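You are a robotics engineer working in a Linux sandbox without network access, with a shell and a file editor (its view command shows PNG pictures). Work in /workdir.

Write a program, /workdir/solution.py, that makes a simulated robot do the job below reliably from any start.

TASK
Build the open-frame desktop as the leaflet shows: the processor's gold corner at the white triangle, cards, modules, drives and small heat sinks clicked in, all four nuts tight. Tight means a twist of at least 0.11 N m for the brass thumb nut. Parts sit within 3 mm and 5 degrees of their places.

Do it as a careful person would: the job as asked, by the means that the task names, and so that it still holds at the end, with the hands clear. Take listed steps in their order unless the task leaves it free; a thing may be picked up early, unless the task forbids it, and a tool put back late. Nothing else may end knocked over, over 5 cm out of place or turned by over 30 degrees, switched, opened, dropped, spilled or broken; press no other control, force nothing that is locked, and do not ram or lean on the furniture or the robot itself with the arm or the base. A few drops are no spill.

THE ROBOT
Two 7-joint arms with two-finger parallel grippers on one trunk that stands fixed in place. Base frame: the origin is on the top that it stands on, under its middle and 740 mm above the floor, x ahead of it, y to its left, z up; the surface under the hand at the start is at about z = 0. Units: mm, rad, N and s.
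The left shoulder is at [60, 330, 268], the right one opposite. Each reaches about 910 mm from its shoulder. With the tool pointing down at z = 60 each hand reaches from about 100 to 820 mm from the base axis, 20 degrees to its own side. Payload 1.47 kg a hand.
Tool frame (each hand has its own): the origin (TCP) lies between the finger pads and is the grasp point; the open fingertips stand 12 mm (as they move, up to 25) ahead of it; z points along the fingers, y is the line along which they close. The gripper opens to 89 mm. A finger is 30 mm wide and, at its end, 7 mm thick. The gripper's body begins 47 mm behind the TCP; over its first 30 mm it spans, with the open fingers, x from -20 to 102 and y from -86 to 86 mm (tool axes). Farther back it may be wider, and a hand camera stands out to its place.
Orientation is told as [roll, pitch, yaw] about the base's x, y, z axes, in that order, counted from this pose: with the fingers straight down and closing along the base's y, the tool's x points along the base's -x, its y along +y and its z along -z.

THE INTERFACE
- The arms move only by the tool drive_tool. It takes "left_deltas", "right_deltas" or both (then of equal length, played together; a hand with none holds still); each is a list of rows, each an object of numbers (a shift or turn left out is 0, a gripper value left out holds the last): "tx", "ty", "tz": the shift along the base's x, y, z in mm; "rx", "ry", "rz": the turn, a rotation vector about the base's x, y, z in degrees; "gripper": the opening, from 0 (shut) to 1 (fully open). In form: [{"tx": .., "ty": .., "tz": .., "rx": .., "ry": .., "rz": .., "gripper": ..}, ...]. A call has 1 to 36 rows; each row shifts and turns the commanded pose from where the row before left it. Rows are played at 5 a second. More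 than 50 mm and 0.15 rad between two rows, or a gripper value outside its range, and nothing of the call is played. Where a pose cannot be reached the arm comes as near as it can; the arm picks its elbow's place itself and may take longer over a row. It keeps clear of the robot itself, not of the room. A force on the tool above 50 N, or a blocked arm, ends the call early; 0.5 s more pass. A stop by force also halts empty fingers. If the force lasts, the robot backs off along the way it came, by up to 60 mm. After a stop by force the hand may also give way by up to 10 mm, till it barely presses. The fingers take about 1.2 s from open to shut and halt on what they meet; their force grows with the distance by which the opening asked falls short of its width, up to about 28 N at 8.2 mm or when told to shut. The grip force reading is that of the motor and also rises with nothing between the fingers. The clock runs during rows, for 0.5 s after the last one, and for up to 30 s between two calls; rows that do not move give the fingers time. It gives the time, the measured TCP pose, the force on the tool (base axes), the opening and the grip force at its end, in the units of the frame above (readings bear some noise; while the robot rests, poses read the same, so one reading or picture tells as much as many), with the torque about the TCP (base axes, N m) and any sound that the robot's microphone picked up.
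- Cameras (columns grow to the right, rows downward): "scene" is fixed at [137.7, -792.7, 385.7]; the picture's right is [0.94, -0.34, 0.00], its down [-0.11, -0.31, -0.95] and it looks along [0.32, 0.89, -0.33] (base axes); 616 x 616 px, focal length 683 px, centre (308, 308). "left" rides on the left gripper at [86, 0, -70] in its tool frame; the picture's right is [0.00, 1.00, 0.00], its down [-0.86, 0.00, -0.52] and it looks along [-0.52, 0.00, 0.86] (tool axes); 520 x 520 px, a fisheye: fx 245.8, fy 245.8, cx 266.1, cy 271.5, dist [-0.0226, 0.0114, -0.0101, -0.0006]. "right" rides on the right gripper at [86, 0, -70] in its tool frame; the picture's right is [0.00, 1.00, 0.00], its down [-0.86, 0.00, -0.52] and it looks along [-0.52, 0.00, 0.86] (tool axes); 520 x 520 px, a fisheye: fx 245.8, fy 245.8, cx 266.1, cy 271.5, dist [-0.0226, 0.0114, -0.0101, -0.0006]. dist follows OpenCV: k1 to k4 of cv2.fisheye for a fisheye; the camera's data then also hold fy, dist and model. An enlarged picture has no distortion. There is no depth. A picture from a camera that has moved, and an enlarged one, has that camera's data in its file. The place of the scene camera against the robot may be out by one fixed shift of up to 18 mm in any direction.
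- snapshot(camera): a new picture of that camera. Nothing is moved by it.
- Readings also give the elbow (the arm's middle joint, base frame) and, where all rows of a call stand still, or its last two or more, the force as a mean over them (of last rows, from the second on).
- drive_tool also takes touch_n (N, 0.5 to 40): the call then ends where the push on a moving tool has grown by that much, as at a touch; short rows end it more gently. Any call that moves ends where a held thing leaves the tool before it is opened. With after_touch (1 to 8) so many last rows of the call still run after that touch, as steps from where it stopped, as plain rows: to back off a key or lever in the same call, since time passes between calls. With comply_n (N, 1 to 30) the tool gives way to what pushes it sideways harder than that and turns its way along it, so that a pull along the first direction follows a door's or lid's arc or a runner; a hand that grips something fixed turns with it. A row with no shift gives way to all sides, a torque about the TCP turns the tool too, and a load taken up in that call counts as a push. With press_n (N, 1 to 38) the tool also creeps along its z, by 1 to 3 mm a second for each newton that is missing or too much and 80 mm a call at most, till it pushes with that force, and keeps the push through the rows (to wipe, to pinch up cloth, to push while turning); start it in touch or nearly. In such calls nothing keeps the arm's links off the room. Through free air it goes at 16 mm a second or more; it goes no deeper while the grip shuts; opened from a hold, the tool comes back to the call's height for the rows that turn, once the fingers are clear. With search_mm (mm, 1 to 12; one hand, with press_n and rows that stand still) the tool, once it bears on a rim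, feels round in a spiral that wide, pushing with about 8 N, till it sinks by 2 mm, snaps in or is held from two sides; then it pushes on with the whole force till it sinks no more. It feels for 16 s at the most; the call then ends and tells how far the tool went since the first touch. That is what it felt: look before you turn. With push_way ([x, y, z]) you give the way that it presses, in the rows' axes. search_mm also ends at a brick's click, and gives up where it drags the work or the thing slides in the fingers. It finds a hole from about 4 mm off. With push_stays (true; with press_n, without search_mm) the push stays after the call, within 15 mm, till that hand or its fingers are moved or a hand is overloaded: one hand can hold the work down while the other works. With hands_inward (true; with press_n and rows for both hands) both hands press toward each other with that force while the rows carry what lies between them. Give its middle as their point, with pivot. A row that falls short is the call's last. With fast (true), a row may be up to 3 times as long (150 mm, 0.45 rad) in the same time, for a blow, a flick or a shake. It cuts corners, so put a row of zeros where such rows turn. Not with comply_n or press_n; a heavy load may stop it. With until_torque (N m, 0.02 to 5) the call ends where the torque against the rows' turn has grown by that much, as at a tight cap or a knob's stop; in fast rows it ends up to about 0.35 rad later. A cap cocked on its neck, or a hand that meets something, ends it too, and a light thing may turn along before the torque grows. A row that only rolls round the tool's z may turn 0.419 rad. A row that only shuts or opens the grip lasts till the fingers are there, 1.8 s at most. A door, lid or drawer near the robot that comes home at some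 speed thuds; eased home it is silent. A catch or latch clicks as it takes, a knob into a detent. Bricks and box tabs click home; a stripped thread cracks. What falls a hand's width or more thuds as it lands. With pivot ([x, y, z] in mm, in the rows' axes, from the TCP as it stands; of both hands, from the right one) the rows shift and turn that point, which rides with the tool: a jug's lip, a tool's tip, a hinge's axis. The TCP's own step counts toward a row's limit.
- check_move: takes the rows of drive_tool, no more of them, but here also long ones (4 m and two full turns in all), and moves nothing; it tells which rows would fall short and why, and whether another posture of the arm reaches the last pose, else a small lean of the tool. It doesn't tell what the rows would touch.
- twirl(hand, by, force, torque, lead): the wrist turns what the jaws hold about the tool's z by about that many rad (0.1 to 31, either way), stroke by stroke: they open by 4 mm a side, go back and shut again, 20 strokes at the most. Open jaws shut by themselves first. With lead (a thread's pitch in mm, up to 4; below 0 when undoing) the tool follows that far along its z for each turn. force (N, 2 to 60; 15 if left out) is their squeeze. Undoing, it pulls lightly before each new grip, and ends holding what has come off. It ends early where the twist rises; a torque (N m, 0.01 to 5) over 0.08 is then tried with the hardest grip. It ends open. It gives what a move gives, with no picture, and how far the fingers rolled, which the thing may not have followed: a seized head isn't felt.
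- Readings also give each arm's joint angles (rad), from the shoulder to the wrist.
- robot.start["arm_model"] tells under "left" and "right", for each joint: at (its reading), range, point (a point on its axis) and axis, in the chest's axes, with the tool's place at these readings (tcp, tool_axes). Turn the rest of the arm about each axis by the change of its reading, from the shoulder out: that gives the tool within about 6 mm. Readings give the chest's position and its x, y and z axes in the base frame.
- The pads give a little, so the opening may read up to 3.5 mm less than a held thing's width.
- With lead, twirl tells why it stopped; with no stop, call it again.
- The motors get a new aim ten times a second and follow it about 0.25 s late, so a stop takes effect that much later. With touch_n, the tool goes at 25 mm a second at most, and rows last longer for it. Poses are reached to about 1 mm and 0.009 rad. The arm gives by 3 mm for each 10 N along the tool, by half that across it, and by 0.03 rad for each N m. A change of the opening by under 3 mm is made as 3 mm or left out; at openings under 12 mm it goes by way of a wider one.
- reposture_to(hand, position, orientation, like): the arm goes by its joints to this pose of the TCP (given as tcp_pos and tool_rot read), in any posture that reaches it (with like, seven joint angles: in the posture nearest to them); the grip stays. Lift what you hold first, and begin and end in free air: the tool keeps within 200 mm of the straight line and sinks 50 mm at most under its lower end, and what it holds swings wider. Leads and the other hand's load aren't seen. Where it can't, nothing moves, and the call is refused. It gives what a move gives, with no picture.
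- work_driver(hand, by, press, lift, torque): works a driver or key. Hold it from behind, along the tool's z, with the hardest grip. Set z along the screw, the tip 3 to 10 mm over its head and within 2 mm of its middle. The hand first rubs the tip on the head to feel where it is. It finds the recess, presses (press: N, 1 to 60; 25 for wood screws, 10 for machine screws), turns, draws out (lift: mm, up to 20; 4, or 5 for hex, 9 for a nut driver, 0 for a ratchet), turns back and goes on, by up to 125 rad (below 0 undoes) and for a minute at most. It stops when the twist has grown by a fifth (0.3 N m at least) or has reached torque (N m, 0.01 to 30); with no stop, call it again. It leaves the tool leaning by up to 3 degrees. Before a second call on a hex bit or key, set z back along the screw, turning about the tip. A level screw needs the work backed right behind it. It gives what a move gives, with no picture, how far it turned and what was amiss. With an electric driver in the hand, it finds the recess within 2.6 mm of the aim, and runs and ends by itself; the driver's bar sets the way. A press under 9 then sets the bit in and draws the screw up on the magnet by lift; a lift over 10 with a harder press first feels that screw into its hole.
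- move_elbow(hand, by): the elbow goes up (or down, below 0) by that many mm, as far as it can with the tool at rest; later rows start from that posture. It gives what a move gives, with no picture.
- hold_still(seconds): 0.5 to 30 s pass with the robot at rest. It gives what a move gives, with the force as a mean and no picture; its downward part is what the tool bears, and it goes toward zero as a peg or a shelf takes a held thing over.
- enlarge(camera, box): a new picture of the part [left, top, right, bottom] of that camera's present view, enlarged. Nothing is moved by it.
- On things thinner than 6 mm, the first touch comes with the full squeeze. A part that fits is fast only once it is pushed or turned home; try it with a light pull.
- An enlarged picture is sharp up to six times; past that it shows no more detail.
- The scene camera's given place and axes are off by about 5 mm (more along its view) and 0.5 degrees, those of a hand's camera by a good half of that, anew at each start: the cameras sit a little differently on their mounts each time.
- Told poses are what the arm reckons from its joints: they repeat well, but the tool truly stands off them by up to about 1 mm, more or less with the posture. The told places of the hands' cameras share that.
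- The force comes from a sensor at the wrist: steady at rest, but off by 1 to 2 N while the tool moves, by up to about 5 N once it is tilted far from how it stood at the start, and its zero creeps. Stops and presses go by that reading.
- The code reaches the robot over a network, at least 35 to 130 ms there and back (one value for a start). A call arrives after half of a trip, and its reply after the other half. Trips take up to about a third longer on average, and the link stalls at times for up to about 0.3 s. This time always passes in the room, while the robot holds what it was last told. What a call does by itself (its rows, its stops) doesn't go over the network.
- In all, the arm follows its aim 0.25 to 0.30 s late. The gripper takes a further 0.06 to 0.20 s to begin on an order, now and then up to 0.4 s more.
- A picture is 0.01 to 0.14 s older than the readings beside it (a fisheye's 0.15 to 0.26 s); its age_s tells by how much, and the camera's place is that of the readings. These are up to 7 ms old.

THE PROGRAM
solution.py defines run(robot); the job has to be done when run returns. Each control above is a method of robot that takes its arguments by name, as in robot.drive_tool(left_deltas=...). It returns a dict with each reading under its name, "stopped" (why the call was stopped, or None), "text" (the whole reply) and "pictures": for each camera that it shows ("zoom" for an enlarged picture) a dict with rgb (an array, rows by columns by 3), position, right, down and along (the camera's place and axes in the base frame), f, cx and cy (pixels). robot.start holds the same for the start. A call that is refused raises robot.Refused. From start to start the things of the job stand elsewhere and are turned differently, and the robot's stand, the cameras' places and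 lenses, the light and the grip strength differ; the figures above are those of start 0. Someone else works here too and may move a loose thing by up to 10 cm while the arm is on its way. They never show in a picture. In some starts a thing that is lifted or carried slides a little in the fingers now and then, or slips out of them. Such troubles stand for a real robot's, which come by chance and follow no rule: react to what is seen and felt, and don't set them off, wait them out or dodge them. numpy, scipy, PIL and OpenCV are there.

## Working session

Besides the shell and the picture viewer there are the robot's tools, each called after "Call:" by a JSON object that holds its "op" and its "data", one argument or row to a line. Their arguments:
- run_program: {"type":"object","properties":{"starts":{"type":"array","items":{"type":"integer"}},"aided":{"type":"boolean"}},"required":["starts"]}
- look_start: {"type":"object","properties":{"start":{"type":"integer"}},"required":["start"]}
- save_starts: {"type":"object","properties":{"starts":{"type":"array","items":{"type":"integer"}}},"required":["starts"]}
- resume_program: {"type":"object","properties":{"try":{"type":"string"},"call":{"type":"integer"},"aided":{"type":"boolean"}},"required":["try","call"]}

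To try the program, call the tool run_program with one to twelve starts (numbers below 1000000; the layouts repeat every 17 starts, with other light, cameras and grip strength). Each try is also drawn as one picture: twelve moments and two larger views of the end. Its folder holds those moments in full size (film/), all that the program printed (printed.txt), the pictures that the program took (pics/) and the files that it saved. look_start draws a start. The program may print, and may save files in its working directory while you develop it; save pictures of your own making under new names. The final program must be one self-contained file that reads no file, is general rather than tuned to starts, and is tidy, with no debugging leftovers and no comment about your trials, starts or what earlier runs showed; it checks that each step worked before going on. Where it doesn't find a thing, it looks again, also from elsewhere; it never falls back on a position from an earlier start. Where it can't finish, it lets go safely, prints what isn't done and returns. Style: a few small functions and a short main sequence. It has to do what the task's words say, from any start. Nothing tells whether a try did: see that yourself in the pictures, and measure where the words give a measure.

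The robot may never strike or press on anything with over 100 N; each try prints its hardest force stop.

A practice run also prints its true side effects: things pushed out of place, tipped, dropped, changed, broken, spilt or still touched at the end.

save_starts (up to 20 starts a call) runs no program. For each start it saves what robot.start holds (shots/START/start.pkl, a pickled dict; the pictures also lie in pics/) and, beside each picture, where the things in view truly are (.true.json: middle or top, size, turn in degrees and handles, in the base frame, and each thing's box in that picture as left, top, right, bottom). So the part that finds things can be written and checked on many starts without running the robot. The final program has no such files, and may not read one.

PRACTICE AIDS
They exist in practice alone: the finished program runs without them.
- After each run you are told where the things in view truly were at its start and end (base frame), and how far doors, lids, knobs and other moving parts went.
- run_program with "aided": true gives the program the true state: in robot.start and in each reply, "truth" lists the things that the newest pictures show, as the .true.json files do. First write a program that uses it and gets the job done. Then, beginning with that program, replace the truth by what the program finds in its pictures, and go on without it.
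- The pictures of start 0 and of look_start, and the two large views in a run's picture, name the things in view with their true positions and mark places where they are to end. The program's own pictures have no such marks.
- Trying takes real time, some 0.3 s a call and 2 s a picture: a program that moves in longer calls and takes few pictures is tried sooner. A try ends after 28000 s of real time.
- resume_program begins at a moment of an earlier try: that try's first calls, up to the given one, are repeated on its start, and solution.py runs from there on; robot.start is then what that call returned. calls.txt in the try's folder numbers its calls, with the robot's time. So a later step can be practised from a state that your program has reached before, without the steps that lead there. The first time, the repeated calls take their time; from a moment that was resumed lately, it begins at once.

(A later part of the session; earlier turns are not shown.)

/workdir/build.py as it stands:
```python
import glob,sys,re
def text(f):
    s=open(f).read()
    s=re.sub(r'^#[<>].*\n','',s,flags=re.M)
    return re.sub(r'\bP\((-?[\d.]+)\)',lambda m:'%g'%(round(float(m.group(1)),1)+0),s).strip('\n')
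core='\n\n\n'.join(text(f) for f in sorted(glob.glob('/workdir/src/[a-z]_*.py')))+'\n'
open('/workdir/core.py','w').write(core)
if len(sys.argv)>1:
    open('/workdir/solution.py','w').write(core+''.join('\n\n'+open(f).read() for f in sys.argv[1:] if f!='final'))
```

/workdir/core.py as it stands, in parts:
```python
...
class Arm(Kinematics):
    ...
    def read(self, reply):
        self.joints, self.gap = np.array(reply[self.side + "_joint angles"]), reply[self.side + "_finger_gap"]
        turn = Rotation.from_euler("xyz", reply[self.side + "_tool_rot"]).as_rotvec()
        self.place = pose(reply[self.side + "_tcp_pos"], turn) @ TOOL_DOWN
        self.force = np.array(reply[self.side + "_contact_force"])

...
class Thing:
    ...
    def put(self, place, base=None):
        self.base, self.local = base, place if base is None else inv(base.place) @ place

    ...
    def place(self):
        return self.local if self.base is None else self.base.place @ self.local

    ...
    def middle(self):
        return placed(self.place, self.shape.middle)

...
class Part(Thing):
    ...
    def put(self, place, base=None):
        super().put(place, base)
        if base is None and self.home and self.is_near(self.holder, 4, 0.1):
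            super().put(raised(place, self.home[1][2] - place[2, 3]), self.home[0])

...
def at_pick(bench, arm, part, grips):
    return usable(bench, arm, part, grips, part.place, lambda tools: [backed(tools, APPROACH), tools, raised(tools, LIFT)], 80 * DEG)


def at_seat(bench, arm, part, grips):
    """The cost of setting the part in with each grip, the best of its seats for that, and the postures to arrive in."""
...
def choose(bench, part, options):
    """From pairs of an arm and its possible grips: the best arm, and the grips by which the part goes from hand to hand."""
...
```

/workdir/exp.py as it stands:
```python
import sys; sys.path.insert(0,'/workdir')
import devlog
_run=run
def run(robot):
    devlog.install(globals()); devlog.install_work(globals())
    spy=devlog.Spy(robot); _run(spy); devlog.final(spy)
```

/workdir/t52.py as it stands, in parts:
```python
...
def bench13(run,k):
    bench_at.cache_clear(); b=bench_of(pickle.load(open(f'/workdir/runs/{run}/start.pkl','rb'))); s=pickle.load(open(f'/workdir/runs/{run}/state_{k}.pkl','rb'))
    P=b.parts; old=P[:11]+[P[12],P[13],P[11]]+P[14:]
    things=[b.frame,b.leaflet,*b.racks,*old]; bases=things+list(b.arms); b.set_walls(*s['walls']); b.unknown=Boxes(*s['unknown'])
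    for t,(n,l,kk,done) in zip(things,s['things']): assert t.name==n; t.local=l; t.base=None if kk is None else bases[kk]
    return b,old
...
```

```bash
cd /workdir; cat src/e_robot.py src/d_arm.py
```

```text
POSTURES = [(0, 0), (0.6, 0), (-0.6, 0), (0, 1.5), (0, -1.5), (1.1, 0), (-1.1, 0)]  # elbow swivel, wrist twist
PARKED = np.array([0, -0.6, 0, 1.5, 0, 1.8, 0])
NO_BOXES = Boxes.of([])


def strain(joints):
    """How awkward postures are."""
    return (np.abs(joints[..., 2]) + np.abs(joints[..., 4]) + np.abs(joints[..., 6]) / 2) / 4 + 0.15 / np.abs(joints[..., 5])


class Arm(Kinematics):
    """One arm: its readings, its hand camera and its moves."""

    def __init__(self, robot, side):
        super().__init__(robot.start, side)
        self.robot, self.side = robot, side
        self.other, self.held, self.held_gap = None, None, 0.0
        self.clicks = self.bumps = 0  # how many parts it has clicked in, and how often it has met the room
        self.read(robot.start)
        self.aim = self.place
        self.mount = np.eye(4)  # the camera's true pose in its told one
        self.tint = tint_of(robot.start["pictures"][side]["rgb"][:345])
        self.first_view = self.view_of(robot.start["pictures"][side])

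    def read(self, reply):
        self.joints, self.gap = np.array(reply[self.side + "_joint angles"]), reply[self.side + "_finger_gap"]
        turn = Rotation.from_euler("xyz", reply[self.side + "_tool_rot"]).as_rotvec()
        self.place = pose(reply[self.side + "_tcp_pos"], turn) @ TOOL_DOWN
        self.force = np.array(reply[self.side + "_contact_force"])

    def call(self, control, **arguments):
        try:
            reply = getattr(self.robot, control)(**arguments)
        except self.robot.Refused as refusal:
            raise Refusal(f"{control} was refused: {refusal}") from None
        self.read(reply)
        self.other.read(reply)
        self.clicks += "snap" in reply.get("heard", "")
        self.bumps += "outside" in (reply["stopped"] or "")
        if reply["stopped"] or control == "twirl" or "press_n" in arguments:
            self.aim = self.place
        for arm in (self, self.other):
            if arm.held and arm.gap < arm.held_gap / 2:
                raise Slip(f"the {arm.lose().name} slipped out of the fingers")
        return reply

    def lose(self):
        """Takes note that the held part now lies somewhere below the hand."""
        part, self.held = self.held, None
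        part.leave(raised(part.place, -part.outline()[:, 2].min()))
        return part

    def hand(self):
        """The hand and what it holds, in the tool's axes."""
        return hand_boxes(self.gap) + (self.held.body.at(self.held.local) if self.held else NO_BOXES)

    def boxes(self, joints):
        return self.link_boxes(joints) + hand_boxes(self.gap).at(self.tool(joints))

    def room_for(self, joints, hand, scene, at_work=False):
        """The clearance of the arm and of a hand on it from the arm itself and from the scene, which a hand at work may touch."""
        links, hand = self.link_boxes(joints), hand.at(self.tool(joints))
        return np.minimum.reduce([links[2:].clearance(scene) - 8 * (1 + min(self.bumps, 2)), self.outreach(joints) - 55,
                                  (hand + links[10:]).clearance(links[:5]), hand.clearance(links[5:10]) - 8,
                                  hand.clearance(NO_BOXES if at_work else scene)])

    def postures(self, stops, hand, scene, margin):
        """For each of many ways, a posture at its first stop from which the tool gets to the others; and whether there is one."""
        joints, found = np.zeros((len(stops[0]), 7)), np.zeros(len(stops[0]), bool)
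        for swivel, twist in POSTURES:
            left = np.flatnonzero(~found)
            for k, tools in enumerate(stops):
                if len(left) and k == 0:
                    bent, reached = self.solve(tools[left], self.guess(tools[left], swivel, twist), swivel)
                    joints[left] = bent
                elif len(left):
                    bent, reached = self.solve(tools[left], joints[left], rounds=8)
                if len(left):
                    left = left[reached][self.room_for(bent[reached], hand, scene, k > 0) >= (0 if k else margin)]
            found[left] = True
        return joints, found

    def route(self, goal, scene, berth=45):
        """Postures by way of which the arm gets to the goal untouched. Away from both ends the hand keeps a berth if it can."""
        hand, ends = self.hand(), np.array([self.joints, goal])
        margin, at_ends = min(20, self.room_for(ends, hand, scene).min() - 1.5), hand.at(self.tool(ends))
        end_gaps = at_ends.clearance(scene, berth)

        def free(a, b):
            steps = np.linspace(a, b, 2 + int(np.abs(b - a).max() / 0.04))
            hands = hand.at(self.tool(steps))
            away = np.linalg.norm((hands.poses[:, None] - at_ends.poses)[..., :3, 3], axis=-1).max(-1)
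            wanted = np.minimum(berth, (end_gaps + away / 5).min(1)) - 4
            return (hands.clearance(scene, berth) >= wanted).all() and self.room_for(steps, hand, scene).min() >= margin

        def detours(end, spread):
            tool = self.tool(end)
            shifts = np.array([0 * Z, 50 * Z, 110 * Z, 190 * Z, -spread * tool[:3, 2]] * 3)
            shifts[5:] += RNG.normal(0, spread, (10, 3))
            vias, reached = self.solve(pose(shifts) @ tool, end, rounds=10)
            return [end] + [via for via in vias[1:][reached[1:]] if free(end, via)]

        if free(*ends):
            return [goal]
        for spread in (40, 80) if berth else (40, 80, 120, 160):
            pairs = itertools.product(detours(ends[0], spread), detours(ends[1], spread))
            for a, b in sorted(pairs, key=lambda vias: np.abs(np.diff([ends[0], *vias, goal], axis=0)).sum())[1:50]:
                if free(a, b):
                    return [via for via in (a, b) if np.abs(via - ends).max(1).min() > 1e-6] + [goal]
        if berth:
            return self.route(goal, scene, 0)
        raise Trouble(f"there is no free way for the {self.side} arm")

    def travel(self, goal, scene):
        """Goes to a posture. Long swings stray from the planned way, so with a part in the hand it takes short ones."""
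        for via in self.route(goal, scene) if np.abs(goal - self.joints).max() > 0.04 else ():
            stages = 1 + int(np.abs(via - self.joints).max() / (0.9 if self.held else np.inf))
            for joints in np.linspace(self.joints, via, stages + 1)[1:]:
                self.swing(joints)

    def swing(self, goal, splits=3):
        """Goes straight by the joints: in stages, where the tool would stray far or the robot refuses the whole way."""
        tools = self.tool(np.linspace(self.joints, goal, 13))
        path, chord = tools[:, :3, 3], np.linspace(*tools[[0, -1], :3, 3], 13)
        reply = None
        if not splits or np.linalg.norm(path - chord, axis=1).max() < 120 and path[:, 2].min() > chord[:, 2].min() - 35:
            turn = Rotation.from_matrix((tools[-1] @ inv(TOOL_DOWN))[:3, :3]).as_euler("xyz")
            with contextlib.suppress(Refusal) if splits else contextlib.nullcontext():
                reply = self.call("reposture_to", hand=self.side, position=path[-1].tolist(), orientation=turn.tolist(), like=goal.tolist())
        if reply is None:
            self.swing((self.joints + goal) / 2, splits - 1)
            self.swing(goal, splits - 1)
        elif reply["stopped"]:
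            raise Trouble(reply["stopped"])
        else:
            self.aim = tools[-1]

    def drive(self, rows, **options):
        return self.call("drive_tool", **{self.side + "_deltas": rows}, **options)

    def slide(self, goal, speed=150, **options):
        """Takes the tool along a straight line. Tells whether it got there."""
        step = step_between(self.aim, goal)
        count = int(np.clip(np.ceil(max(np.linalg.norm(step[:3]) * 5 / speed, np.linalg.norm(step[3:]) / 0.12)), 1, 36))
        row = dict(zip(("tx", "ty", "tz", "rx", "ry", "rz"), (np.r_[step[:3], step[3:] / DEG] / count).tolist()))
        self.aim = goal
        return not self.drive([row] * count, **options)["stopped"]

    def bear(self):
        """The force on the tool at rest."""
        self.call("hold_still", seconds=0.5)
        return self.force

    def lower(self, depth, speed=12):
        """Lowers the hand till it touches something. Tells whether it did."""
        return not self.slide(raised(self.aim, -depth), speed, touch_n=4)

    def press(self, force):
        """Pushes straight down in small steps, till something clicks, gives way or bears the force. Tells whether the arm followed."""
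        clicks, start, idle = self.clicks, self.place, self.force
        for _ in range(18):
            push, drift = self.force - idle, step_between(start, self.place)[:3]
            if self.clicks > clicks or push[2] > force - 1.5 or drift[2] < -3:
                break
            step = np.r_[np.clip(0.1 * push[:2] - 0.7 * drift[:2], -1, 1), -min(2 + push[2] / 4, 4, 0.4 * (force - push[2]))]
            if not self.slide(pose(step) @ self.aim) or (self.place - self.aim)[2, 3] > 12 + (self.force - idle)[2]:
                self.aim = self.place
                return False
        self.slide(self.place, speed=30)
        return True

    def feel_round(self, radius):
        self.drive([{"tz": 0}] * 5, press_n=10, push_way=[0, 0, -1], search_mm=radius)

    def rock(self, point, turn):
        """Pushes down while the tool turns about a point: to one side, to the other and back."""
        rows = [dict(zip(("rx", "ry", "rz"), (way * turn / DEG / 4).tolist())) for way in np.repeat((0, 1, -1, -1, 1), 4)]
        self.drive(rows, press_n=12, push_way=[0, 0, -1], pivot=(point - self.place[:3, 3]).tolist())

    def open_to(self, gap):
        self.drive([{"gripper": float(np.clip(gap / OPEN, 0, 1))}])

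    def view_of(self, picture, points=None):
        return View(picture, self.mount, self.tint, [(hand_shape(round(self.gap)), self.place)], (self, self.joints, points))

    def look_at(self, points, widest=170):
        """An enlarged picture that holds the points."""
        self.call("hold_still", seconds=0.5)
        pixels = pixels_of(self.first_view.lens, placed(inv(self.place @ CAMERA_IN_TOOL @ self.mount), points)).clip(60, 460)
        middle, half = (pixels.max(0) + pixels.min(0)) / 2, np.clip(np.ptp(pixels, axis=0).max() / 2, 42, widest)
        box = np.r_[middle - half, middle + half].clip(20, 500)
        return self.view_of(self.robot.enlarge(camera=self.side, box=box.tolist())["pictures"]["zoom"], points)

    def viewpoint(self, target, distance, scene, unlike=(), heading=None):
        """A posture from which the camera sees the target from above, if possible from a new side."""
        count = 160
        lean, bearing = 40 * DEG * RNG.random(count), 2 * np.pi * RNG.random(count)
        sights = pose(turn=lean[:, None] * np.c_[np.cos(bearing), np.sin(bearing), np.zeros(count)])
        yaw = 2 * np.pi * RNG.random(count) if heading is None else heading + RNG.normal(0, 0.2, count)
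        cameras = pose(target) @ sights @ backed(downward(np.zeros(3), yaw), distance) @ pose(turn=np.pi / 2 * Z)
        tools = cameras @ pose(turn=-16 * DEG * X) @ inv(CAMERA_IN_TOOL)
        joints, found = self.postures([tools], self.hand(), scene, 20)
        ray = Boxes.of([(0, 0, 0, 0, 60, distance - 130, 12)]).at(cameras)
        found &= np.minimum(ray.clearance(scene), ray.clearance(self.link_boxes(joints)) - 15) > 0
        cost = 2 * lean + 0.3 * np.abs(joints - self.joints).max(1) + np.abs(joints[:, 2]) / 2
        for view in unlike:
            cost += 4 * np.maximum(0, 0.55 - np.arccos(unit(target - view.camera[:3, 3]) @ cameras[:, :3, 2].T * 0.9999))
        if not found.any():
            raise Trouble(f"the {self.side} camera has no view of {np.round(target)}")
        return joints[np.argmin(np.where(found, cost, np.inf))]
# ---------------------------------------------------------------- the arms

OPEN = 89.0
TOOL_DOWN = pose(turn=np.pi * Y)
# The right arm's links when it stands straight up, from its foot: the joint that carries each, and its box.
LINKS = [(0, (0, 0, 0, 0, -50, 270, 70)), (0, (0, 0, 0, 0, -10, 0, 76)), (1, (-15, 15, -15, 85, 253, 283, 46)),
         (2, (-20, 20, 85, 95, 243, 392, 36)), (2, (-10, 10, -10, 85, 355, 390, 40)), (3, (0, 0, 0, 10, 400, 520, 44)),
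         (3, (25, 70, -85, 45, 540, 578, 32)), (4, (-40, 45, -85, -80, 575, 665, 32)),
         (4, (-37, -13, -80, 12, 645, 665, 32)), (4, (-25, -25, 0, 0, 660, 770, 44)),
         (5, (-43, -7, -65, -50, 815, 922, 24)), (6, (-110, -13, -35, 33, 892, 915, 30)),
         (6, (-101, -101, 0, 0, 895, 985, 41)), (6, (-70, -70, 0, 0, 930, 940, 40))]
PALM = [(-5, 5, -33, 33, -100, -67, 20), (-7, 7, -22, 22, -125, -110, 30), (-58, -28, -18, 18, -131, -84),
        (0, 0, -20, 20, -165, -160, 38), (74, 102, -13, 13, -100, -62), (35, 80, -4, 4, -130, -90)]
TRUNK = [(0, 0, 0, 0, 0, 80, 48), (-110, 35, -15, 15, 110, 135, 15), (-70, -70, 0, 0, 100, 700, 42)]


def fingertip(gap):
    """How far the fingertips stand ahead of the TCP."""
    return np.sqrt(55 ** 2 - (gap / 2 - 9) ** 2) - 30


def finger_rows(gap):
    y, tip = gap / 2, fingertip(gap)
    rows = [(-15, 15, y, y + 7, tip - 40, tip), (-9, 9, y + 7, y + 14, tip - 45, tip - 11),
            (-15, 15, min(y + 3, 14), y + 18, -60, tip - 54), (-15, 15, y + 3, y + 18, tip - 54, tip - 40),
            (-10, 10, y + 14, y + 33, tip - 72, tip - 50), (-8, 8, y + 25, y + 52 - gap / 9, -95, tip - 62)]
    return [(x0, x1, side * y0, side * y1, z0, z1) for x0, x1, y0, y1, z0, z1 in rows for side in (1, -1)]


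def hand_boxes(gap, slack=0.0):
    """The room that the hand takes up as each finger opens by slack."""
    ends = np.array([finger_rows(gap), finger_rows(min(gap + 2 * slack, OPEN))]).reshape(2, -1, 3, 2)
    return Boxes.of(list(np.stack([ends.min((0, 3)), ends.max((0, 3))], -1).reshape(-1, 6)) + PALM)


def between_fingers(gap):
    return Boxes.of([(-15, 15, -gap / 2 - 1, gap / 2 + 1, fingertip(gap) - 40, fingertip(gap))])


@lru_cache(maxsize=8)
def hand_shape(gap):
    """The parts of the hand that its own camera sees."""
    return Shape([box("dark", *row) for row in finger_rows(gap)[:10] + [(-28, 28, -55, 55, -130, -45)]])


def downward(position, yaw):
    return pose(position, np.multiply.outer(yaw, Z)) @ TOOL_DOWN


class Kinematics:
    """One arm's joints and links, for stacks of joint angles."""

    def __init__(self, start, side):
        model = start["arm_model"][side]
        chest = pose_of_axes(start["chest position"], *start["chest axes"])
        self.limits = np.array(model["range"]).T
        self.points, self.axes = placed(chest, np.array(model["point"])), turned(chest, unit(np.array(model["axis"])))
        self.zero, self.tcp = np.array(model["at"]), chest @ pose_of_axes(model["tcp"], *model["tool_axes"])
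        self.foot = self.points[0] * [1, 1, 0]
        self.rolling = np.eye(7)[6] * (self.axes[6] @ self.tcp[:3, 2]).round()  # the joints' change as the tool rolls
        self.carriers = [joint for joint, _ in LINKS]
        self.links = Boxes.of(row for _, row in LINKS)
        self.links.poses[:, 1, 3] *= self.axes[0, 2].round()
        self.links = self.links.at(pose(self.foot))
        self.links.poses = inv(self.frames(np.zeros(7))[self.carriers]) @ self.links.poses

    def frames(self, joints):
        """How the foot and each of the seven links have moved."""
        moves = pose(turn=(joints - self.zero)[..., None] * self.axes)
        moves[..., :3, 3] = self.points - np.einsum("...nij,nj->...ni", moves[..., :3, :3], self.points)
        frames = [np.broadcast_to(np.eye(4), moves.shape[:-3] + (4, 4))]
        for joint in range(7):
            frames.append(frames[-1] @ moves[..., joint, :, :])
        return np.stack(frames, -3)

    def tool(self, joints):
        return self.frames(joints)[..., 7, :, :] @ self.tcp

    def link_boxes(self, joints):
        return Boxes(self.frames(joints)[..., self.carriers, :, :] @ self.links.poses, self.links.half, self.links.radius)

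    def outreach(self, joints):
        """How far the wrist stands out ahead of the shoulder. Where that is little, the robot picks postures of its own."""
        frames = self.frames(joints)
        ahead = np.cross(turned(frames[..., 3, :, :], self.axes[3]), Z)
        return ((placed(frames[..., 5, :, :], self.points[5]) - self.foot) * ahead).sum(-1)

    def solve(self, tools, joints, swivel=None, rounds=25):
        """Joint angles for the tool poses, from a first guess, and whether they reach them."""
        joints = np.array(np.broadcast_to(joints, tools.shape[:-2] + (7,)))
        weights = np.r_[np.full(3, 1 / 300), 1, 1, 1]
        for turn in range(rounds + 1):
            frames = self.frames(joints)
            tool = frames[..., 7, :, :] @ self.tcp
            error = step_between(tool, tools) * weights
            if turn == rounds:
                break
            axes = np.einsum("...nij,nj->...ni", frames[..., :7, :3, :3], self.axes)
            points = np.einsum("...nij,nj->...ni", frames[..., :7, :3, :3], self.points) + frames[..., :7, :3, 3]
            rates = np.concatenate([np.cross(axes, tool[..., None, :3, 3] - points), axes], -1) * weights
            inverse = rates @ inv(np.swapaxes(rates, -1, -2) @ rates + 2e-4 * np.eye(6))
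            wish = np.zeros_like(joints)
            if swivel is not None and turn < rounds - 4:
                wish[..., 2] = 0.7 * (swivel - joints[..., 2])
            step = wish + (inverse @ (error[..., None] - np.swapaxes(rates, -1, -2) @ wish[..., None]))[..., 0]
            joints = joints + step / np.maximum(1, np.abs(step[..., :6]).max(-1, keepdims=True) / 0.5)
            joints[..., :6] = np.clip(joints[..., :6], self.limits[0, :6] + 0.06, self.limits[1, :6] - 0.06)
        if swivel is not None:
            joints[..., 6] = (joints[..., 6] + np.pi) % (2 * np.pi) - np.pi
        inside = (np.abs(joints[..., 6]) < self.limits[1, 6] - 0.1) & (joints[..., 3] > 0.4)
        return joints, inside & (np.abs(error).max(-1) < 1e-3)

    def guess(self, tools, swivel, twist):
        """A first guess of the joint angles, with the elbow up."""
        wrist = backed(tools, 240)[..., :3, 3] - self.foot
        bearing = np.arctan2(wrist[..., 1], wrist[..., 0]) * self.axes[0, 2]
        joints = np.tile([0, 0, swivel, 1.9, twist, 1.2, 0], bearing.shape + (1,))
        joints[..., 0] = bearing - swivel
        joints[..., 6] = turn_of(inv(self.tool(joints)) @ tools)[..., 2] * self.rolling[6]
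        return joints
```

```bash
cd /workdir; cat t52.py; ls -d runs/03[1-3]*; ls runs/032_start100 | head -30
```

```text
"""does the wider blind cost any grips?"""
from off import *
import sys
def bench13(run,k):
    bench_at.cache_clear(); b=bench_of(pickle.load(open(f'/workdir/runs/{run}/start.pkl','rb'))); s=pickle.load(open(f'/workdir/runs/{run}/state_{k}.pkl','rb'))
    P=b.parts; old=P[:11]+[P[12],P[13],P[11]]+P[14:]
    things=[b.frame,b.leaflet,*b.racks,*old]; bases=things+list(b.arms); b.set_walls(*s['walls']); b.unknown=Boxes(*s['unknown'])
    for t,(n,l,kk,done) in zip(things,s['things']): assert t.name==n; t.local=l; t.base=None if kk is None else bases[kk]
    return b,old
for run in sys.argv[1:]:
    B,old=bench13(run,'survey'); out=[]
    for part in B.parts:
        res=[]
        for m in (25,35):
            left=B.left; B.room=Boxes.of(TRUNK + [(-400, 1000, -900, 900, -200, 0), (B.back, 1000, -900, 900, 0, 1200),(-400, 1000, left, 1000, 0, 1200), (-400, 1000, left - m, left, 260, 1200)])
            try:
                arm,ch=choose(B,part,[(a,at_pick(B,a,part,part.grips)[0]) for a in B.arms]); last=arm if len(ch)%2 else arm.other
                res.append((arm.side[0],len(ch),round(float(at_seat(B,last,part,ch[-1])[0][0]),1)))
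            except Trouble: res.append(('-',0,99))
        if res[0][1]!=res[1][1] or abs(res[0][2]-res[1][2])>.6 or res[1][1]==0: out.append((part.name,*res))
        if 'coin' in part.name: out.append(('coin',res[1]))
        part.put(B.frame.place@part.seat,B.frame)
    print(run,B.left,out,flush=True)
runs/031_start100
runs/031_start101
runs/031_start102
runs/031_start103
runs/031_start92
runs/031_start93
runs/031_start94
runs/031_start95
runs/031_start96
runs/031_start97
runs/031_start98
runs/031_start99
runs/032_start100
runs/032_start101
runs/032_start102
runs/032_start103
runs/032_start92
runs/032_start93
runs/032_start94
runs/032_start95
runs/032_start96
runs/032_start97
runs/032_start98
runs/032_start99
runs/033_start104
runs/033_start105
runs/033_start106
runs/033_start107
runs/033_start108
runs/033_start109
runs/033_start110
runs/033_start111
runs/033_start112
runs/033_start113
runs/033_start114
runs/033_start115
calls.txt
dev.txt
film.png
ov
printed.txt
solution.py
start.pkl
state_11.pkl
state_12.pkl
state_14.pkl
state_15.pkl
state_9.pkl
state_s129.pkl
state_s349.pkl
state_survey.pkl
stray_129.pkl
stray_349.pkl
views.pkl
```

```bash
cd /workdir; cat > t54.py <<'E'
from off import *
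import sys,time
exec(open('t52.py').read().split('for run in sys.argv')[0].split('import sys')[1])
for run in sys.argv[1:]:
    B,old=bench13(run,'survey')
    for p in B.parts[:11]: p.put(B.frame.place@p.seat,B.frame)
    part=B.parts[11]; out=[]
    home=[(p.local,p.base) for p in B.parts[12:14]]
    for gone in ((),(12,),(13,),(12,13)):
        for p,(l,b) in zip(B.parts[12:14],home): p.local,p.base=l,b
        for k in gone: B.parts[k].put(B.frame.place@B.parts[k].seat,B.frame)
        t=time.time()
        picks=[(a,at_pick(B,a,part,part.grips)[0]) for a in B.arms]
        try:
            arm,ch=choose(B,part,picks); last=arm if len(ch)%2 else arm.other
            r=(arm.side[0],len(ch),round(float(at_seat(B,last,part,ch[-1])[0][0]),1))
        except Trouble: r='-'
        out.append((gone,[int(np.isfinite(g.costs).sum()) for a,g in picks],r,round(time.time()-t,1)))
    print(run,part.middle.round(),B.leaflet.place[:2,3].round(),out,flush=True)
E
python3 t54.py 032_start100 032_start99 032_start101 032_start102 032_start103 2>&1 | tail
```

```text
032_start100 [ 560. -136.   18.] [542. 149.] [((), [63, 87], ('l', 1, 2.7), 1.7), ((12,), [63, 87], ('l', 1, 2.7), 1.1), ((13,), [63, 87], ('l', 1, 2.7), 1.1), ((12, 13), [63, 87], ('l', 1, 2.7), 1.1)]
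032_start99 [ 453. -161.   18.] [489.  80.] [((), [107, 102], ('r', 1, 2.8), 1.5), ((12,), [107, 102], ('r', 1, 2.8), 1.2), ((13,), [107, 102], ('r', 1, 2.8), 1.2), ((12, 13), [107, 102], ('r', 1, 2.8), 1.1)]
032_start101 [ 520. -129.   18.] [539. 129.] [((), [87, 105], ('l', 1, 2.7), 1.7), ((12,), [87, 105], ('l', 1, 2.7), 1.3), ((13,), [87, 105], ('l', 1, 2.7), 1.3), ((12, 13), [87, 105], ('l', 1, 2.7), 1.1)]
032_start102 [ 524. -161.   18.] [538. 118.] [((), [85, 107], ('l', 1, 2.8), 1.4), ((12,), [85, 107], ('l', 1, 2.8), 1.1), ((13,), [85, 107], ('l', 1, 2.8), 1.0), ((12, 13), [85, 107], ('l', 1, 2.8), 1.0)]
032_start103 [513. -40.  18.] [537. 218.] [((), [107, 107], ('l', 1, 2.7), 1.4), ((12,), [107, 107], ('l', 1, 2.7), 1.0), ((13,), [107, 107], ('l', 1, 2.7), 1.1), ((12, 13), [107, 107], ('l', 1, 2.7), 1.0)]
```

```bash
cd /workdir; cat pv.py; cat cs.py; python3 cs.py 038_start117 700 1072 | head -60
```

```text
"""pv.py RUN a b [COLS]: contact sheet of the pictures between two calls (or list n,n,n); pv.py RUN : one line per picture group"""
import sys,glob,os,json
from util import *
run=sys.argv[1]; F=sorted((int(os.path.basename(f).split('_')[0]),f) for f in glob.glob(f'runs/{run}/pics/*zoom.png'))
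C=[int(l.split()[0]) for l in open(f'runs/{run}/calls.txt') if 'enlarge' in l]; assert len(C)==len(F),(len(C),len(F)); F=[(c,f) for c,(n,f) in zip(C,F)]
if len(sys.argv)==2 or sys.argv[2]=='-l':
    lo,hi=(map(int,sys.argv[3:5]) if len(sys.argv)>3 else (0,1e9))
    print(' '.join('%d:%s'%(n,','.join('%d'%x for x in (lambda c:np.array(c['position'])+np.array(c['along'])*(c['position'][2]-40)/max(.2,-c['along'][2]))(json.load(open(f[:-3]+'json')))[:2])) for n,f in F if lo<=n<=hi)); sys.exit()
if ',' in sys.argv[2]: ns=list(map(int,sys.argv[2].split(','))); sel=[(n,f) for n,f in F if n in ns]; rest=sys.argv[3:]
else: sel=[(n,f) for n,f in F if int(sys.argv[2])<=n<=int(sys.argv[3])]; rest=sys.argv[4:]
S=int(os.environ.get('S',250)); ims=[]
for n,f in sel:
    im=gam(cv2.resize(cv2.imread(f)[:,:,::-1],(S,S),interpolation=cv2.INTER_AREA),.75); cv2.putText(im,str(n),(3,14),0,.5,(255,0,255),2); ims.append(im)
save('v/a.png',tile(ims,int(rest[0]) if rest else 6)); print(len(ims))
"""compact call sequence"""
import sys,itertools
L=[l.split() for l in open(f'runs/{sys.argv[1]}/calls.txt') if l[0].isdigit()]
L=[(int(l[0]),float(l[1]),l[3]) for l in L if len(l)>3 and int(sys.argv[2])<=int(l[0])<=int(sys.argv[3]) and l[3]!='hold_still']
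out=[]
for k,g in itertools.groupby(L,key=lambda l:l[2]):
    g=list(g); out.append('[%s]'%','.join(str(x[0]) for x in g) if k=='enlarge' else k[0]+(str(len(g)) if len(g)>1 else ''))
print(''.join(out))
dtd2td2td2td2td2td2td2td2td3r[731]d2td2td2td2td3r[749]d2td2td2td2td3r[767]d2td2td2td2td3r[785]d2td2td2td2td3r[803]d2td3r[812]d2td3r[821]d2td3r[830]d2td2r[838]r2[842]dr2[847]d5[854]r3[859,861]d[864,866]d10r[880]r[883]dr[887]d5[894]r2[898,900]d[903,905]d8r2[918]r[921]r[924]r[927]r[930]r[933]r[936]r[939]r[942]r[945]r[948]r[951]r[954]r[957]r[960]r[963]r[966]r[969]r[972]r[975]r[978]r[981]r[984]r[987]r[990]r[993]dr2[998]d5[1005]r3[1010,1012]d[1015,1017]d6r[1027]r[1030]r[1033]r[1036]dr2[1041]d5[1048]r4[1054,1056]d[1059,1061]d8r2
```

```bash
cd /workdir; S=310 python3 pv.py 038_start117 918 960 5
```

```text
15
```

View /workdir/v/a.png

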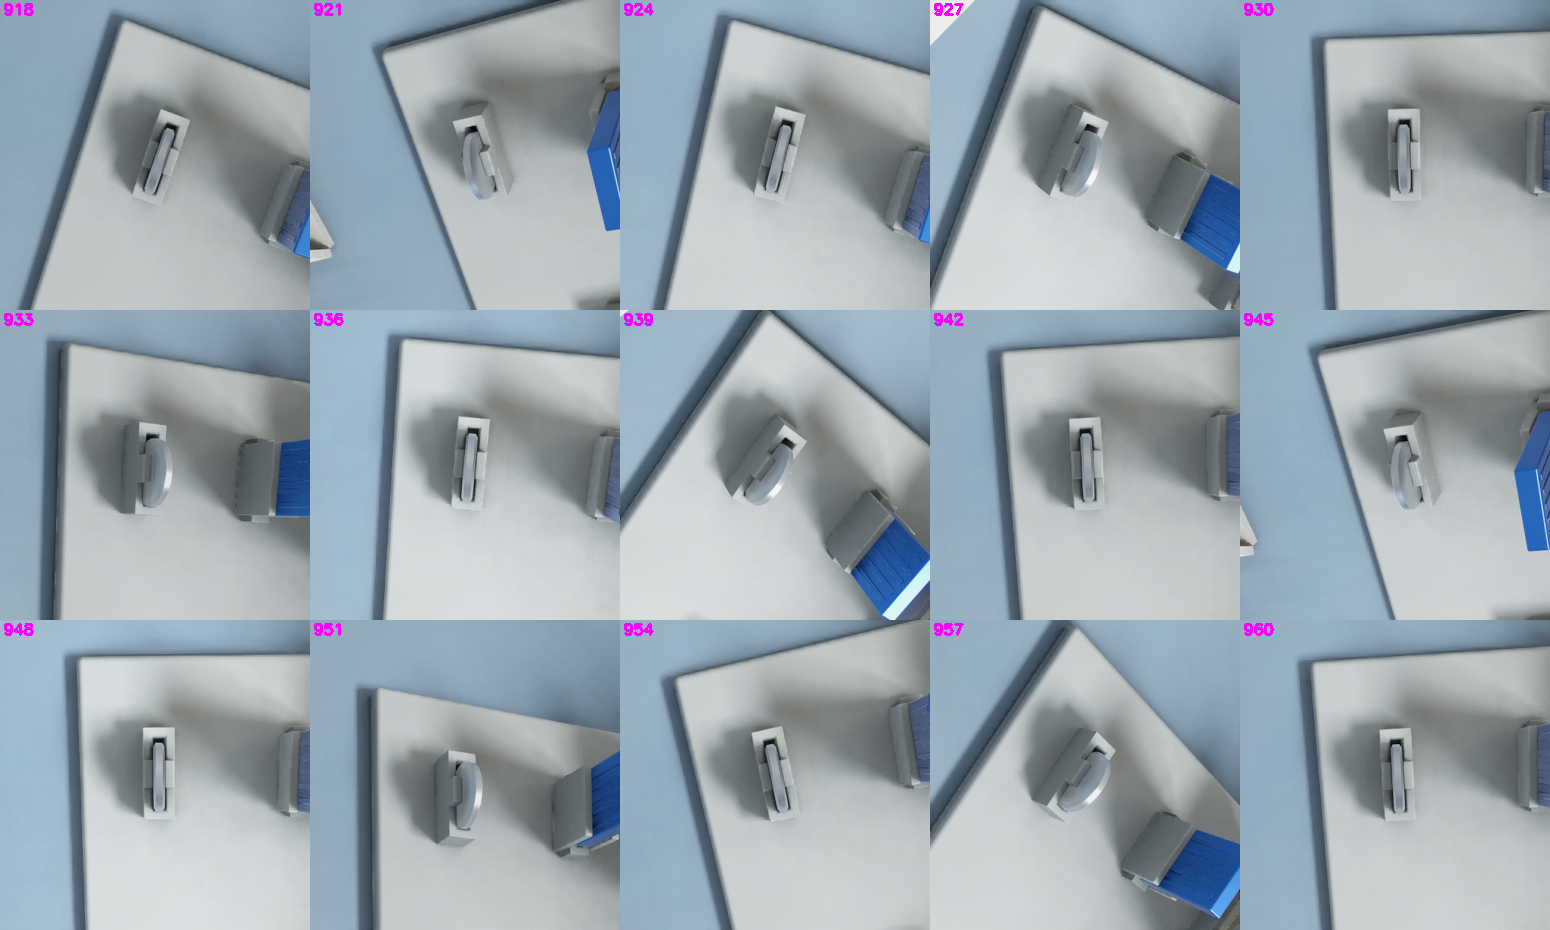

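```bash
cd /workdir; cp -r src src_038; cat devlog.py | head -120; python3 build.py exp.py
```

```text
"""logging wrappers used only while developing"""
import pickle,time,sys,os,functools,numpy as np,cv2
sys.path.insert(0,'/workdir')
LOG=open('dev.txt','w'); N=[0]; T0=time.time(); TRUTH={}; ROBOT=[None]; FITS=[]; JOINTS=False
def log(*a): print(*a,file=LOG,flush=True)
def r(x,n=1): return (np.round(np.asarray(x,float),n)+0).tolist()
JLAST={}; HP=[]; CAP=[1e9]; DROP=[]; BENCH=[None]; PLAN={}; GL=[None]; DICE=np.random.default_rng()
class GiveUp(BaseException): pass
def callers():
    f=sys._getframe(); out=[]
    while f: out.append(f.f_code.co_name); f=f.f_back
    return out
def inject(spy,name,k):
    arms=[a for a in BENCH[0].arms if a.held]
    if len(arms)!=1: return
    a=arms[0]; who=callers(); phase=DROP[0]; side=a.side
    if k.get('hand',side)!=side or a.other.side+'_deltas' in k or name=='enlarge': return
    if not (phase=='low' and 'pick' in who and 'touch_n' not in k and name=='drive_tool' or phase=='lift' and 'check_hold' in who or phase=='carry' and name=='reposture_to' or phase=='hover' and 'offer' in who and 'check_hold' in who): return
    DROP.clear(); G=GL[0]
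    if phase=='carry':
        j=a.joints+DICE.uniform(.15,.9)*(np.array(k['like'])-a.joints); t=a.tool(j)
        try: spy.reposture_to(hand=side,position=t[:3,3].tolist(),orientation=G['Rotation'].from_matrix((t@G['inv'](G['TOOL_DOWN']))[:3,:3]).as_euler('xyz').tolist(),like=j.tolist())
        except spy.Refused: pass
    log('INJECT',phase,spy.last[side+'_tcp_pos'])
    spy.drive_tool(**{side+'_deltas':[{'gripper':min(1,(a.gap+14)/89)}]*2}); spy.drive_tool(**{side+'_deltas':[{'gripper':0}]})
class Spy:
    def __init__(s,robot): pickle.dump(robot.start,open('start.pkl','wb')); s._r=robot; s.start=robot.start; s.Refused=robot.Refused; s.last=None
    def __getattr__(s,name):
        f=getattr(s._r,name)
        def g(**k):
            if N[0]>CAP[0]: CAP[0]=1e9; raise GiveUp()
            if DROP: inject(s,name,k)
            N[0]+=1
            try: rep=f(**k)
            except s.Refused as e: log(N[0],name,'REFUSED',e); raise
            for t in rep.get('truth') or []: TRUTH.setdefault(t['name'],[]).append((N[0],t))
            if name not in('enlarge','snapshot'):
                s.last=rep; opts={a:b for a,b in k.items() if not a.endswith('_deltas') and a not in('like','position','orientation')}
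                side=k.get('hand') or ('left' if 'left_deltas' in k else 'right' if 'right_deltas' in k else None)
                rows=k.get(str(side)+'_deltas'); d=''
                if rows: d='%dx'%len(rows)+str({a:round(b*(1 if a=='gripper' else len(rows)),2) for a,b in rows[0].items() if abs(b)>.004 or a=='gripper'})
                extra={a:b for a,b in rep.items() if b and 'joints allow' not in a and not a.startswith(('left','right','chest','stopped in','hardest')) and a not in('text','pictures','time','truth','stops so far','head pan, tilt')}
                if 'stopped' in extra: extra['stopped']=extra['stopped'].split(':',1)[-1][:55]
                if side: log(' ',N[0],'t%.0f'%rep['time'],name[:5],side[0],d.replace("'",''),str(opts).replace("'",''),'->',r(rep[side+'_tcp_pos']),'F',r(rep[side+'_contact_force']),'g',rep[side+'_finger_gap'],extra or '',*(['J',r(rep[side+'_joint angles'],2),'E',r(rep[side+'_elbow'],0)] if name=='twirl' or 'blocked' in str(rep['stopped']) or JOINTS else []))
                if name=='hold_still' and 'bear' in callers(): log('     BEAR',[r(rep[sd+'_contact_force'],2) for sd in('left','right')])
                if name=='reposture_to':
                    dj=np.array(rep[side+'_joint angles'])-k['like']
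                    if np.abs(dj).max()>.2: log('     UNLIKE',r(k['like'],2),r(rep[side+'_joint angles'],2),'from',r(JLAST.get(side,0),2))
                for sd in('left','right'): JLAST[sd]=rep[sd+'_joint angles']
                hp=[l for l in rep['text'].split('\n') if l.startswith('hardest')]
                if hp!=HP: HP[:]=hp; log('     HARD',hp)
                if 'search_mm' in k or (rep.get('heard') and rep['heard']!='snap'): log('     TEXT',' | '.join(l for l in rep['text'].split('\n') if not l.startswith(('left_','right_','chest','time')))[:600])
            return rep
        return g
def truths(name): return TRUTH.get(name,TRUTH.get('brass '+name,[]))[-12:]
def near(name,p):
    c=[t['centre'] for n,t in TRUTH.get(name,TRUTH.get('brass '+name,[]))[-12:]]
    return r(min((p-np.array(x) for x in c),key=np.linalg.norm)) if c else ''
def install(G):
    log('ENV',{k:v for k,v in os.environ.items() if 'THREAD' in k},cv2.getNumThreads())
    fit0=G['fit']; depth=[0]
    def wrap(name,show=None):
        f=G[name]
        @functools.wraps(f)
        def g(*a,**k):
            t0=time.time(); depth[0]+=1
            try: out=f(*a,**k)
            except G['Trouble'] as e: log(name,'TROUBLE',e); raise
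            finally: depth[0]-=1
            if show: log(name,show(a,k,out),'(%.1fs)'%(time.time()-t0))
            return out
        G[name]=g
    wrap('search',lambda a,k,o:'%s r%d q%.2f at %s up %s err %s'%(a[1].name,a[4],o[1],r(G['placed'](o[0],a[1].shape.middle)),r(o[0][2,:3],2),near(a[1].name,G['placed'](o[0],a[1].shape.middle))))
    s0=G['search_strayed']
    def search_strayed(bench,part,views,around,radius,marked=()):
        save_state(bench,'s%d'%N[0]); out=s0(bench,part,views,around,radius,marked)
        pickle.dump(dict(k=bench.parts.index(part),first=part.first_place,olds=[[o.station[2] is v.station[2] for o in bench.first_views].index(True) for v in marked],views=[pack(v) for v in views],around=around,radius=radius,out=out,truth=truths(part.name)),open('stray_%d.pkl'%N[0],'wb'))
        log('  truth',[(n,t['centre'],t['tilt']) for n,t in truths(part.name)[-(4 if 'nut' in part.name else 2 if 'memory' in part.name else 1):]]); return out
    G['search_strayed']=search_strayed; GL[0]=G
    wrap('calibrate',lambda a,k,o:'%s q%.2f %s'%(a[1].side,o,r(G['step_between'](np.eye(4),a[1].mount)*[1,1,1,1e3,1e3,1e3])))
    wrap('choose',lambda a,k,o:'%s %s %s'%(a[1].name,o[0].side,[(r(g.widths[0]),r(g.tools[0,:3,3],0),r(g.tools[0,:3,2],2),r(g.costs[0])) for g in o[1]]))
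    for n in('locate','meeting','take','offer','lay_down'): wrap(n)
    wrap('roll_home',lambda a,k,o:'ROLLED %s'%o); wrap('press_home',lambda a,k,o:'PRESSED %s'%o); wrap('screw_down',lambda a,k,o:'SCREWED %s after %.1f'%(o,a[1].turned))
    wrap('walls_felt',lambda a,k,o:'WALLS %d idle %s x %s'%(len(o),r(a[1]),r(a[0].held.place[:3,0],2)))
    f1=G['follow']
    def follow(bench,thing,views):
        p=thing.place; f1(bench,thing,views); log('follow',thing.name,r(G['step_between'](p,thing.place)*[1,1,1,57,57,57]))
    G['follow']=follow
    m0=G['measure']
    def measure(thing,view,spread,wide,others,axes=np.eye(4),stretch=0.,rivals=()):
        shape,guess=thing.shape,thing.place; out=m0(thing,view,spread,wide,others,axes,stretch,rivals); who=sys._getframe(1).f_code.co_name
        c=G['pose'](shape.middle); d=G['step_between'](guess@c,out[0]@c); R=axes[:3,:3]; v=view
        log('  fit',who,'#%d'%N[0],'q%.2f'%out[1],'d',r(d[:3]@R,2),r(d[3:]@R*57.3),'f%d'%v.lens['f'],'err',near(thing.name,(out[0]@c)[:3,3]))
        os.makedirs('ov',exist_ok=True)
        im=(255*(v.rgb/255)**.7).astype(np.uint8); p=G['placed'](out[0],shape.edges[0]); p=p[v.sees(p,[(shape,out[0])]+list(others))]
        u=np.rint(v.pixels(p)).astype(int); im[u[:,1],u[:,0]]=im[u[:,1]+1,u[:,0]]=im[u[:,1],u[:,0]+1]=(255,0,255); cv2.imwrite('ov/%04d_%s.jpg'%(N[0],who),im[:,:,::-1])
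        pickle.dump(dict(solids=shape.solids,guess=guess,out=out,spread=spread,axes=axes,others=[(s.solids,p) for s,p in others],views=[pack(v)]),open('ov/%04d_%s.pkl'%(N[0],who),'wb'))
        return out
    G['measure']=measure
def install_work(G):
    i0,h0,s0,f0=G['install'],G['height_above'],G['survey'],G['find_parts']
    def install(bench,part):
        k=bench.parts.index(part); log('=====',k,part.name); save_state(bench,k); BENCH[0]=bench; CAP[0]=N[0]+520; DROP[:]=[PLAN[k]] if k in PLAN else []
        try: i0(bench,part)
        except GiveUp: log('GAVE UP')
        CAP[0]=1e9; DROP.clear()
        log('RESULT',part.done); failed=not part.done; part.done=True
        if failed:
            print('FAILED',part.name); part.local=part.place; part.base=None
            for a in bench.arms:
                if a.held: a.held=None; a.open_to(89)
    def height_above(bench,part,seat):
        d=G['step_between'](bench.frame.place@seat,part.place); log('HEIGHT',sys._getframe(1).f_code.co_name[:4],r(d[:3]@bench.frame.place[:3,:3],1)); return h0(bench,part,seat)
    def survey(bench): s0(bench); save_state(bench,'survey'); log('walls',bench.back,bench.left)
    def find_parts(bench,views): save_views(views,'views.pkl'); f0(bench,views)
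    def say(*a):
        log('SAY',*a)
        if not PLAN: print(*a)
    G.update(install=install,height_above=height_above,survey=survey,find_parts=find_parts,print=say)
def save_state(b,tag):
```

Call:
{"op": "run_program", "data": {
  "starts": [117]
}}

```text
start 117: the program ran to its end; ended at 3985 s after 2031 calls; force stops 0; side effects: none; picture: runs/039_start117/film.png
truly, at the start (base frame, mm): computer frame middle [370.0, 135.0, 40.0], turned -88.0 degrees; processor middle [483.0, -163.0, 20.0], turned -95.0 degrees; processor cooler middle [317.0, -106.0, 13.0], turned 41.0 degrees; cooler fan middle [171.0, -306.0, 8.0], turned -108.0 degrees; network card middle [398.0, 512.0, 40.0], turned 178.0 degrees; graphics card middle [463.0, 465.0, 11.0], turned -5.0 degrees; memory stick middle [337.0, 413.0, 26.0], turned -95.0 degrees; memory stick middle [333.0, 369.0, 26.0], turned -95.0 degrees; teal disk drive middle [556.0, -302.0, 61.0], turned -95.0 degrees; orange disk drive middle [511.0, -298.0, 61.0], turned -95.0 degrees; purple disk drive middle [466.0, -294.0, 61.0], turned -95.0 degrees; power module middle [548.0, -224.0, 29.0], turned -95.0 degrees; flash module middle [557.0, -180.0, 30.0], turned -95.0 degrees; chipset heat sink middle [277.0, -308.0, 7.0], turned 75.0 degrees; regulator heat sink middle [354.0, -294.0, 8.0], turned -61.0 degrees; brass thumb nut middle [183.0, -81.0, 6.0], turned -112.0 degrees
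truly, at the end (base frame, mm): computer frame middle [370.0, 134.0, 40.0], turned -88.0 degrees; processor middle [395.0, 137.0, 28.0], turned -88.0 degrees; processor cooler middle [395.0, 137.0, 43.0], turned 92.0 degrees; cooler fan middle [395.0, 137.0, 64.0], turned -89.0 degrees; network card middle [427.0, 291.0, 60.0], turned -88.0 degrees; graphics card middle [410.0, 247.0, 60.0], turned -88.0 degrees; memory stick middle [393.0, 200.0, 42.0], turned -88.0 degrees; memory stick middle [397.0, 74.0, 42.0], turned 92.0 degrees; teal disk drive middle [504.0, -255.0, 37.0], turned 175.0 degrees; orange disk drive middle [344.0, 2.0, 71.0], turned -88.0 degrees; purple disk drive middle [434.0, 4.0, 71.0], turned -89.0 degrees; power module middle [283.0, 75.0, 46.0], turned -88.0 degrees; flash module middle [280.0, 209.0, 46.0], turned -89.0 degrees; chipset heat sink middle [282.0, 135.0, 29.0], turned -178.0 degrees; regulator heat sink middle [450.0, 139.0, 33.0], turned 92.0 degrees; brass thumb nut middle [369.0, 162.0, 77.0], turned 168.0 degrees
memory stick: the memory stick slipped out of the fingers
memory stick: the memory stick sticks
memory stick: the memory stick sticks
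teal disk drive: the teal disk drive slipped out of the fingers
teal disk drive: the teal disk drive was not found
teal disk drive: the teal disk drive was not found
FAILED teal disk drive
The desktop is built.
```

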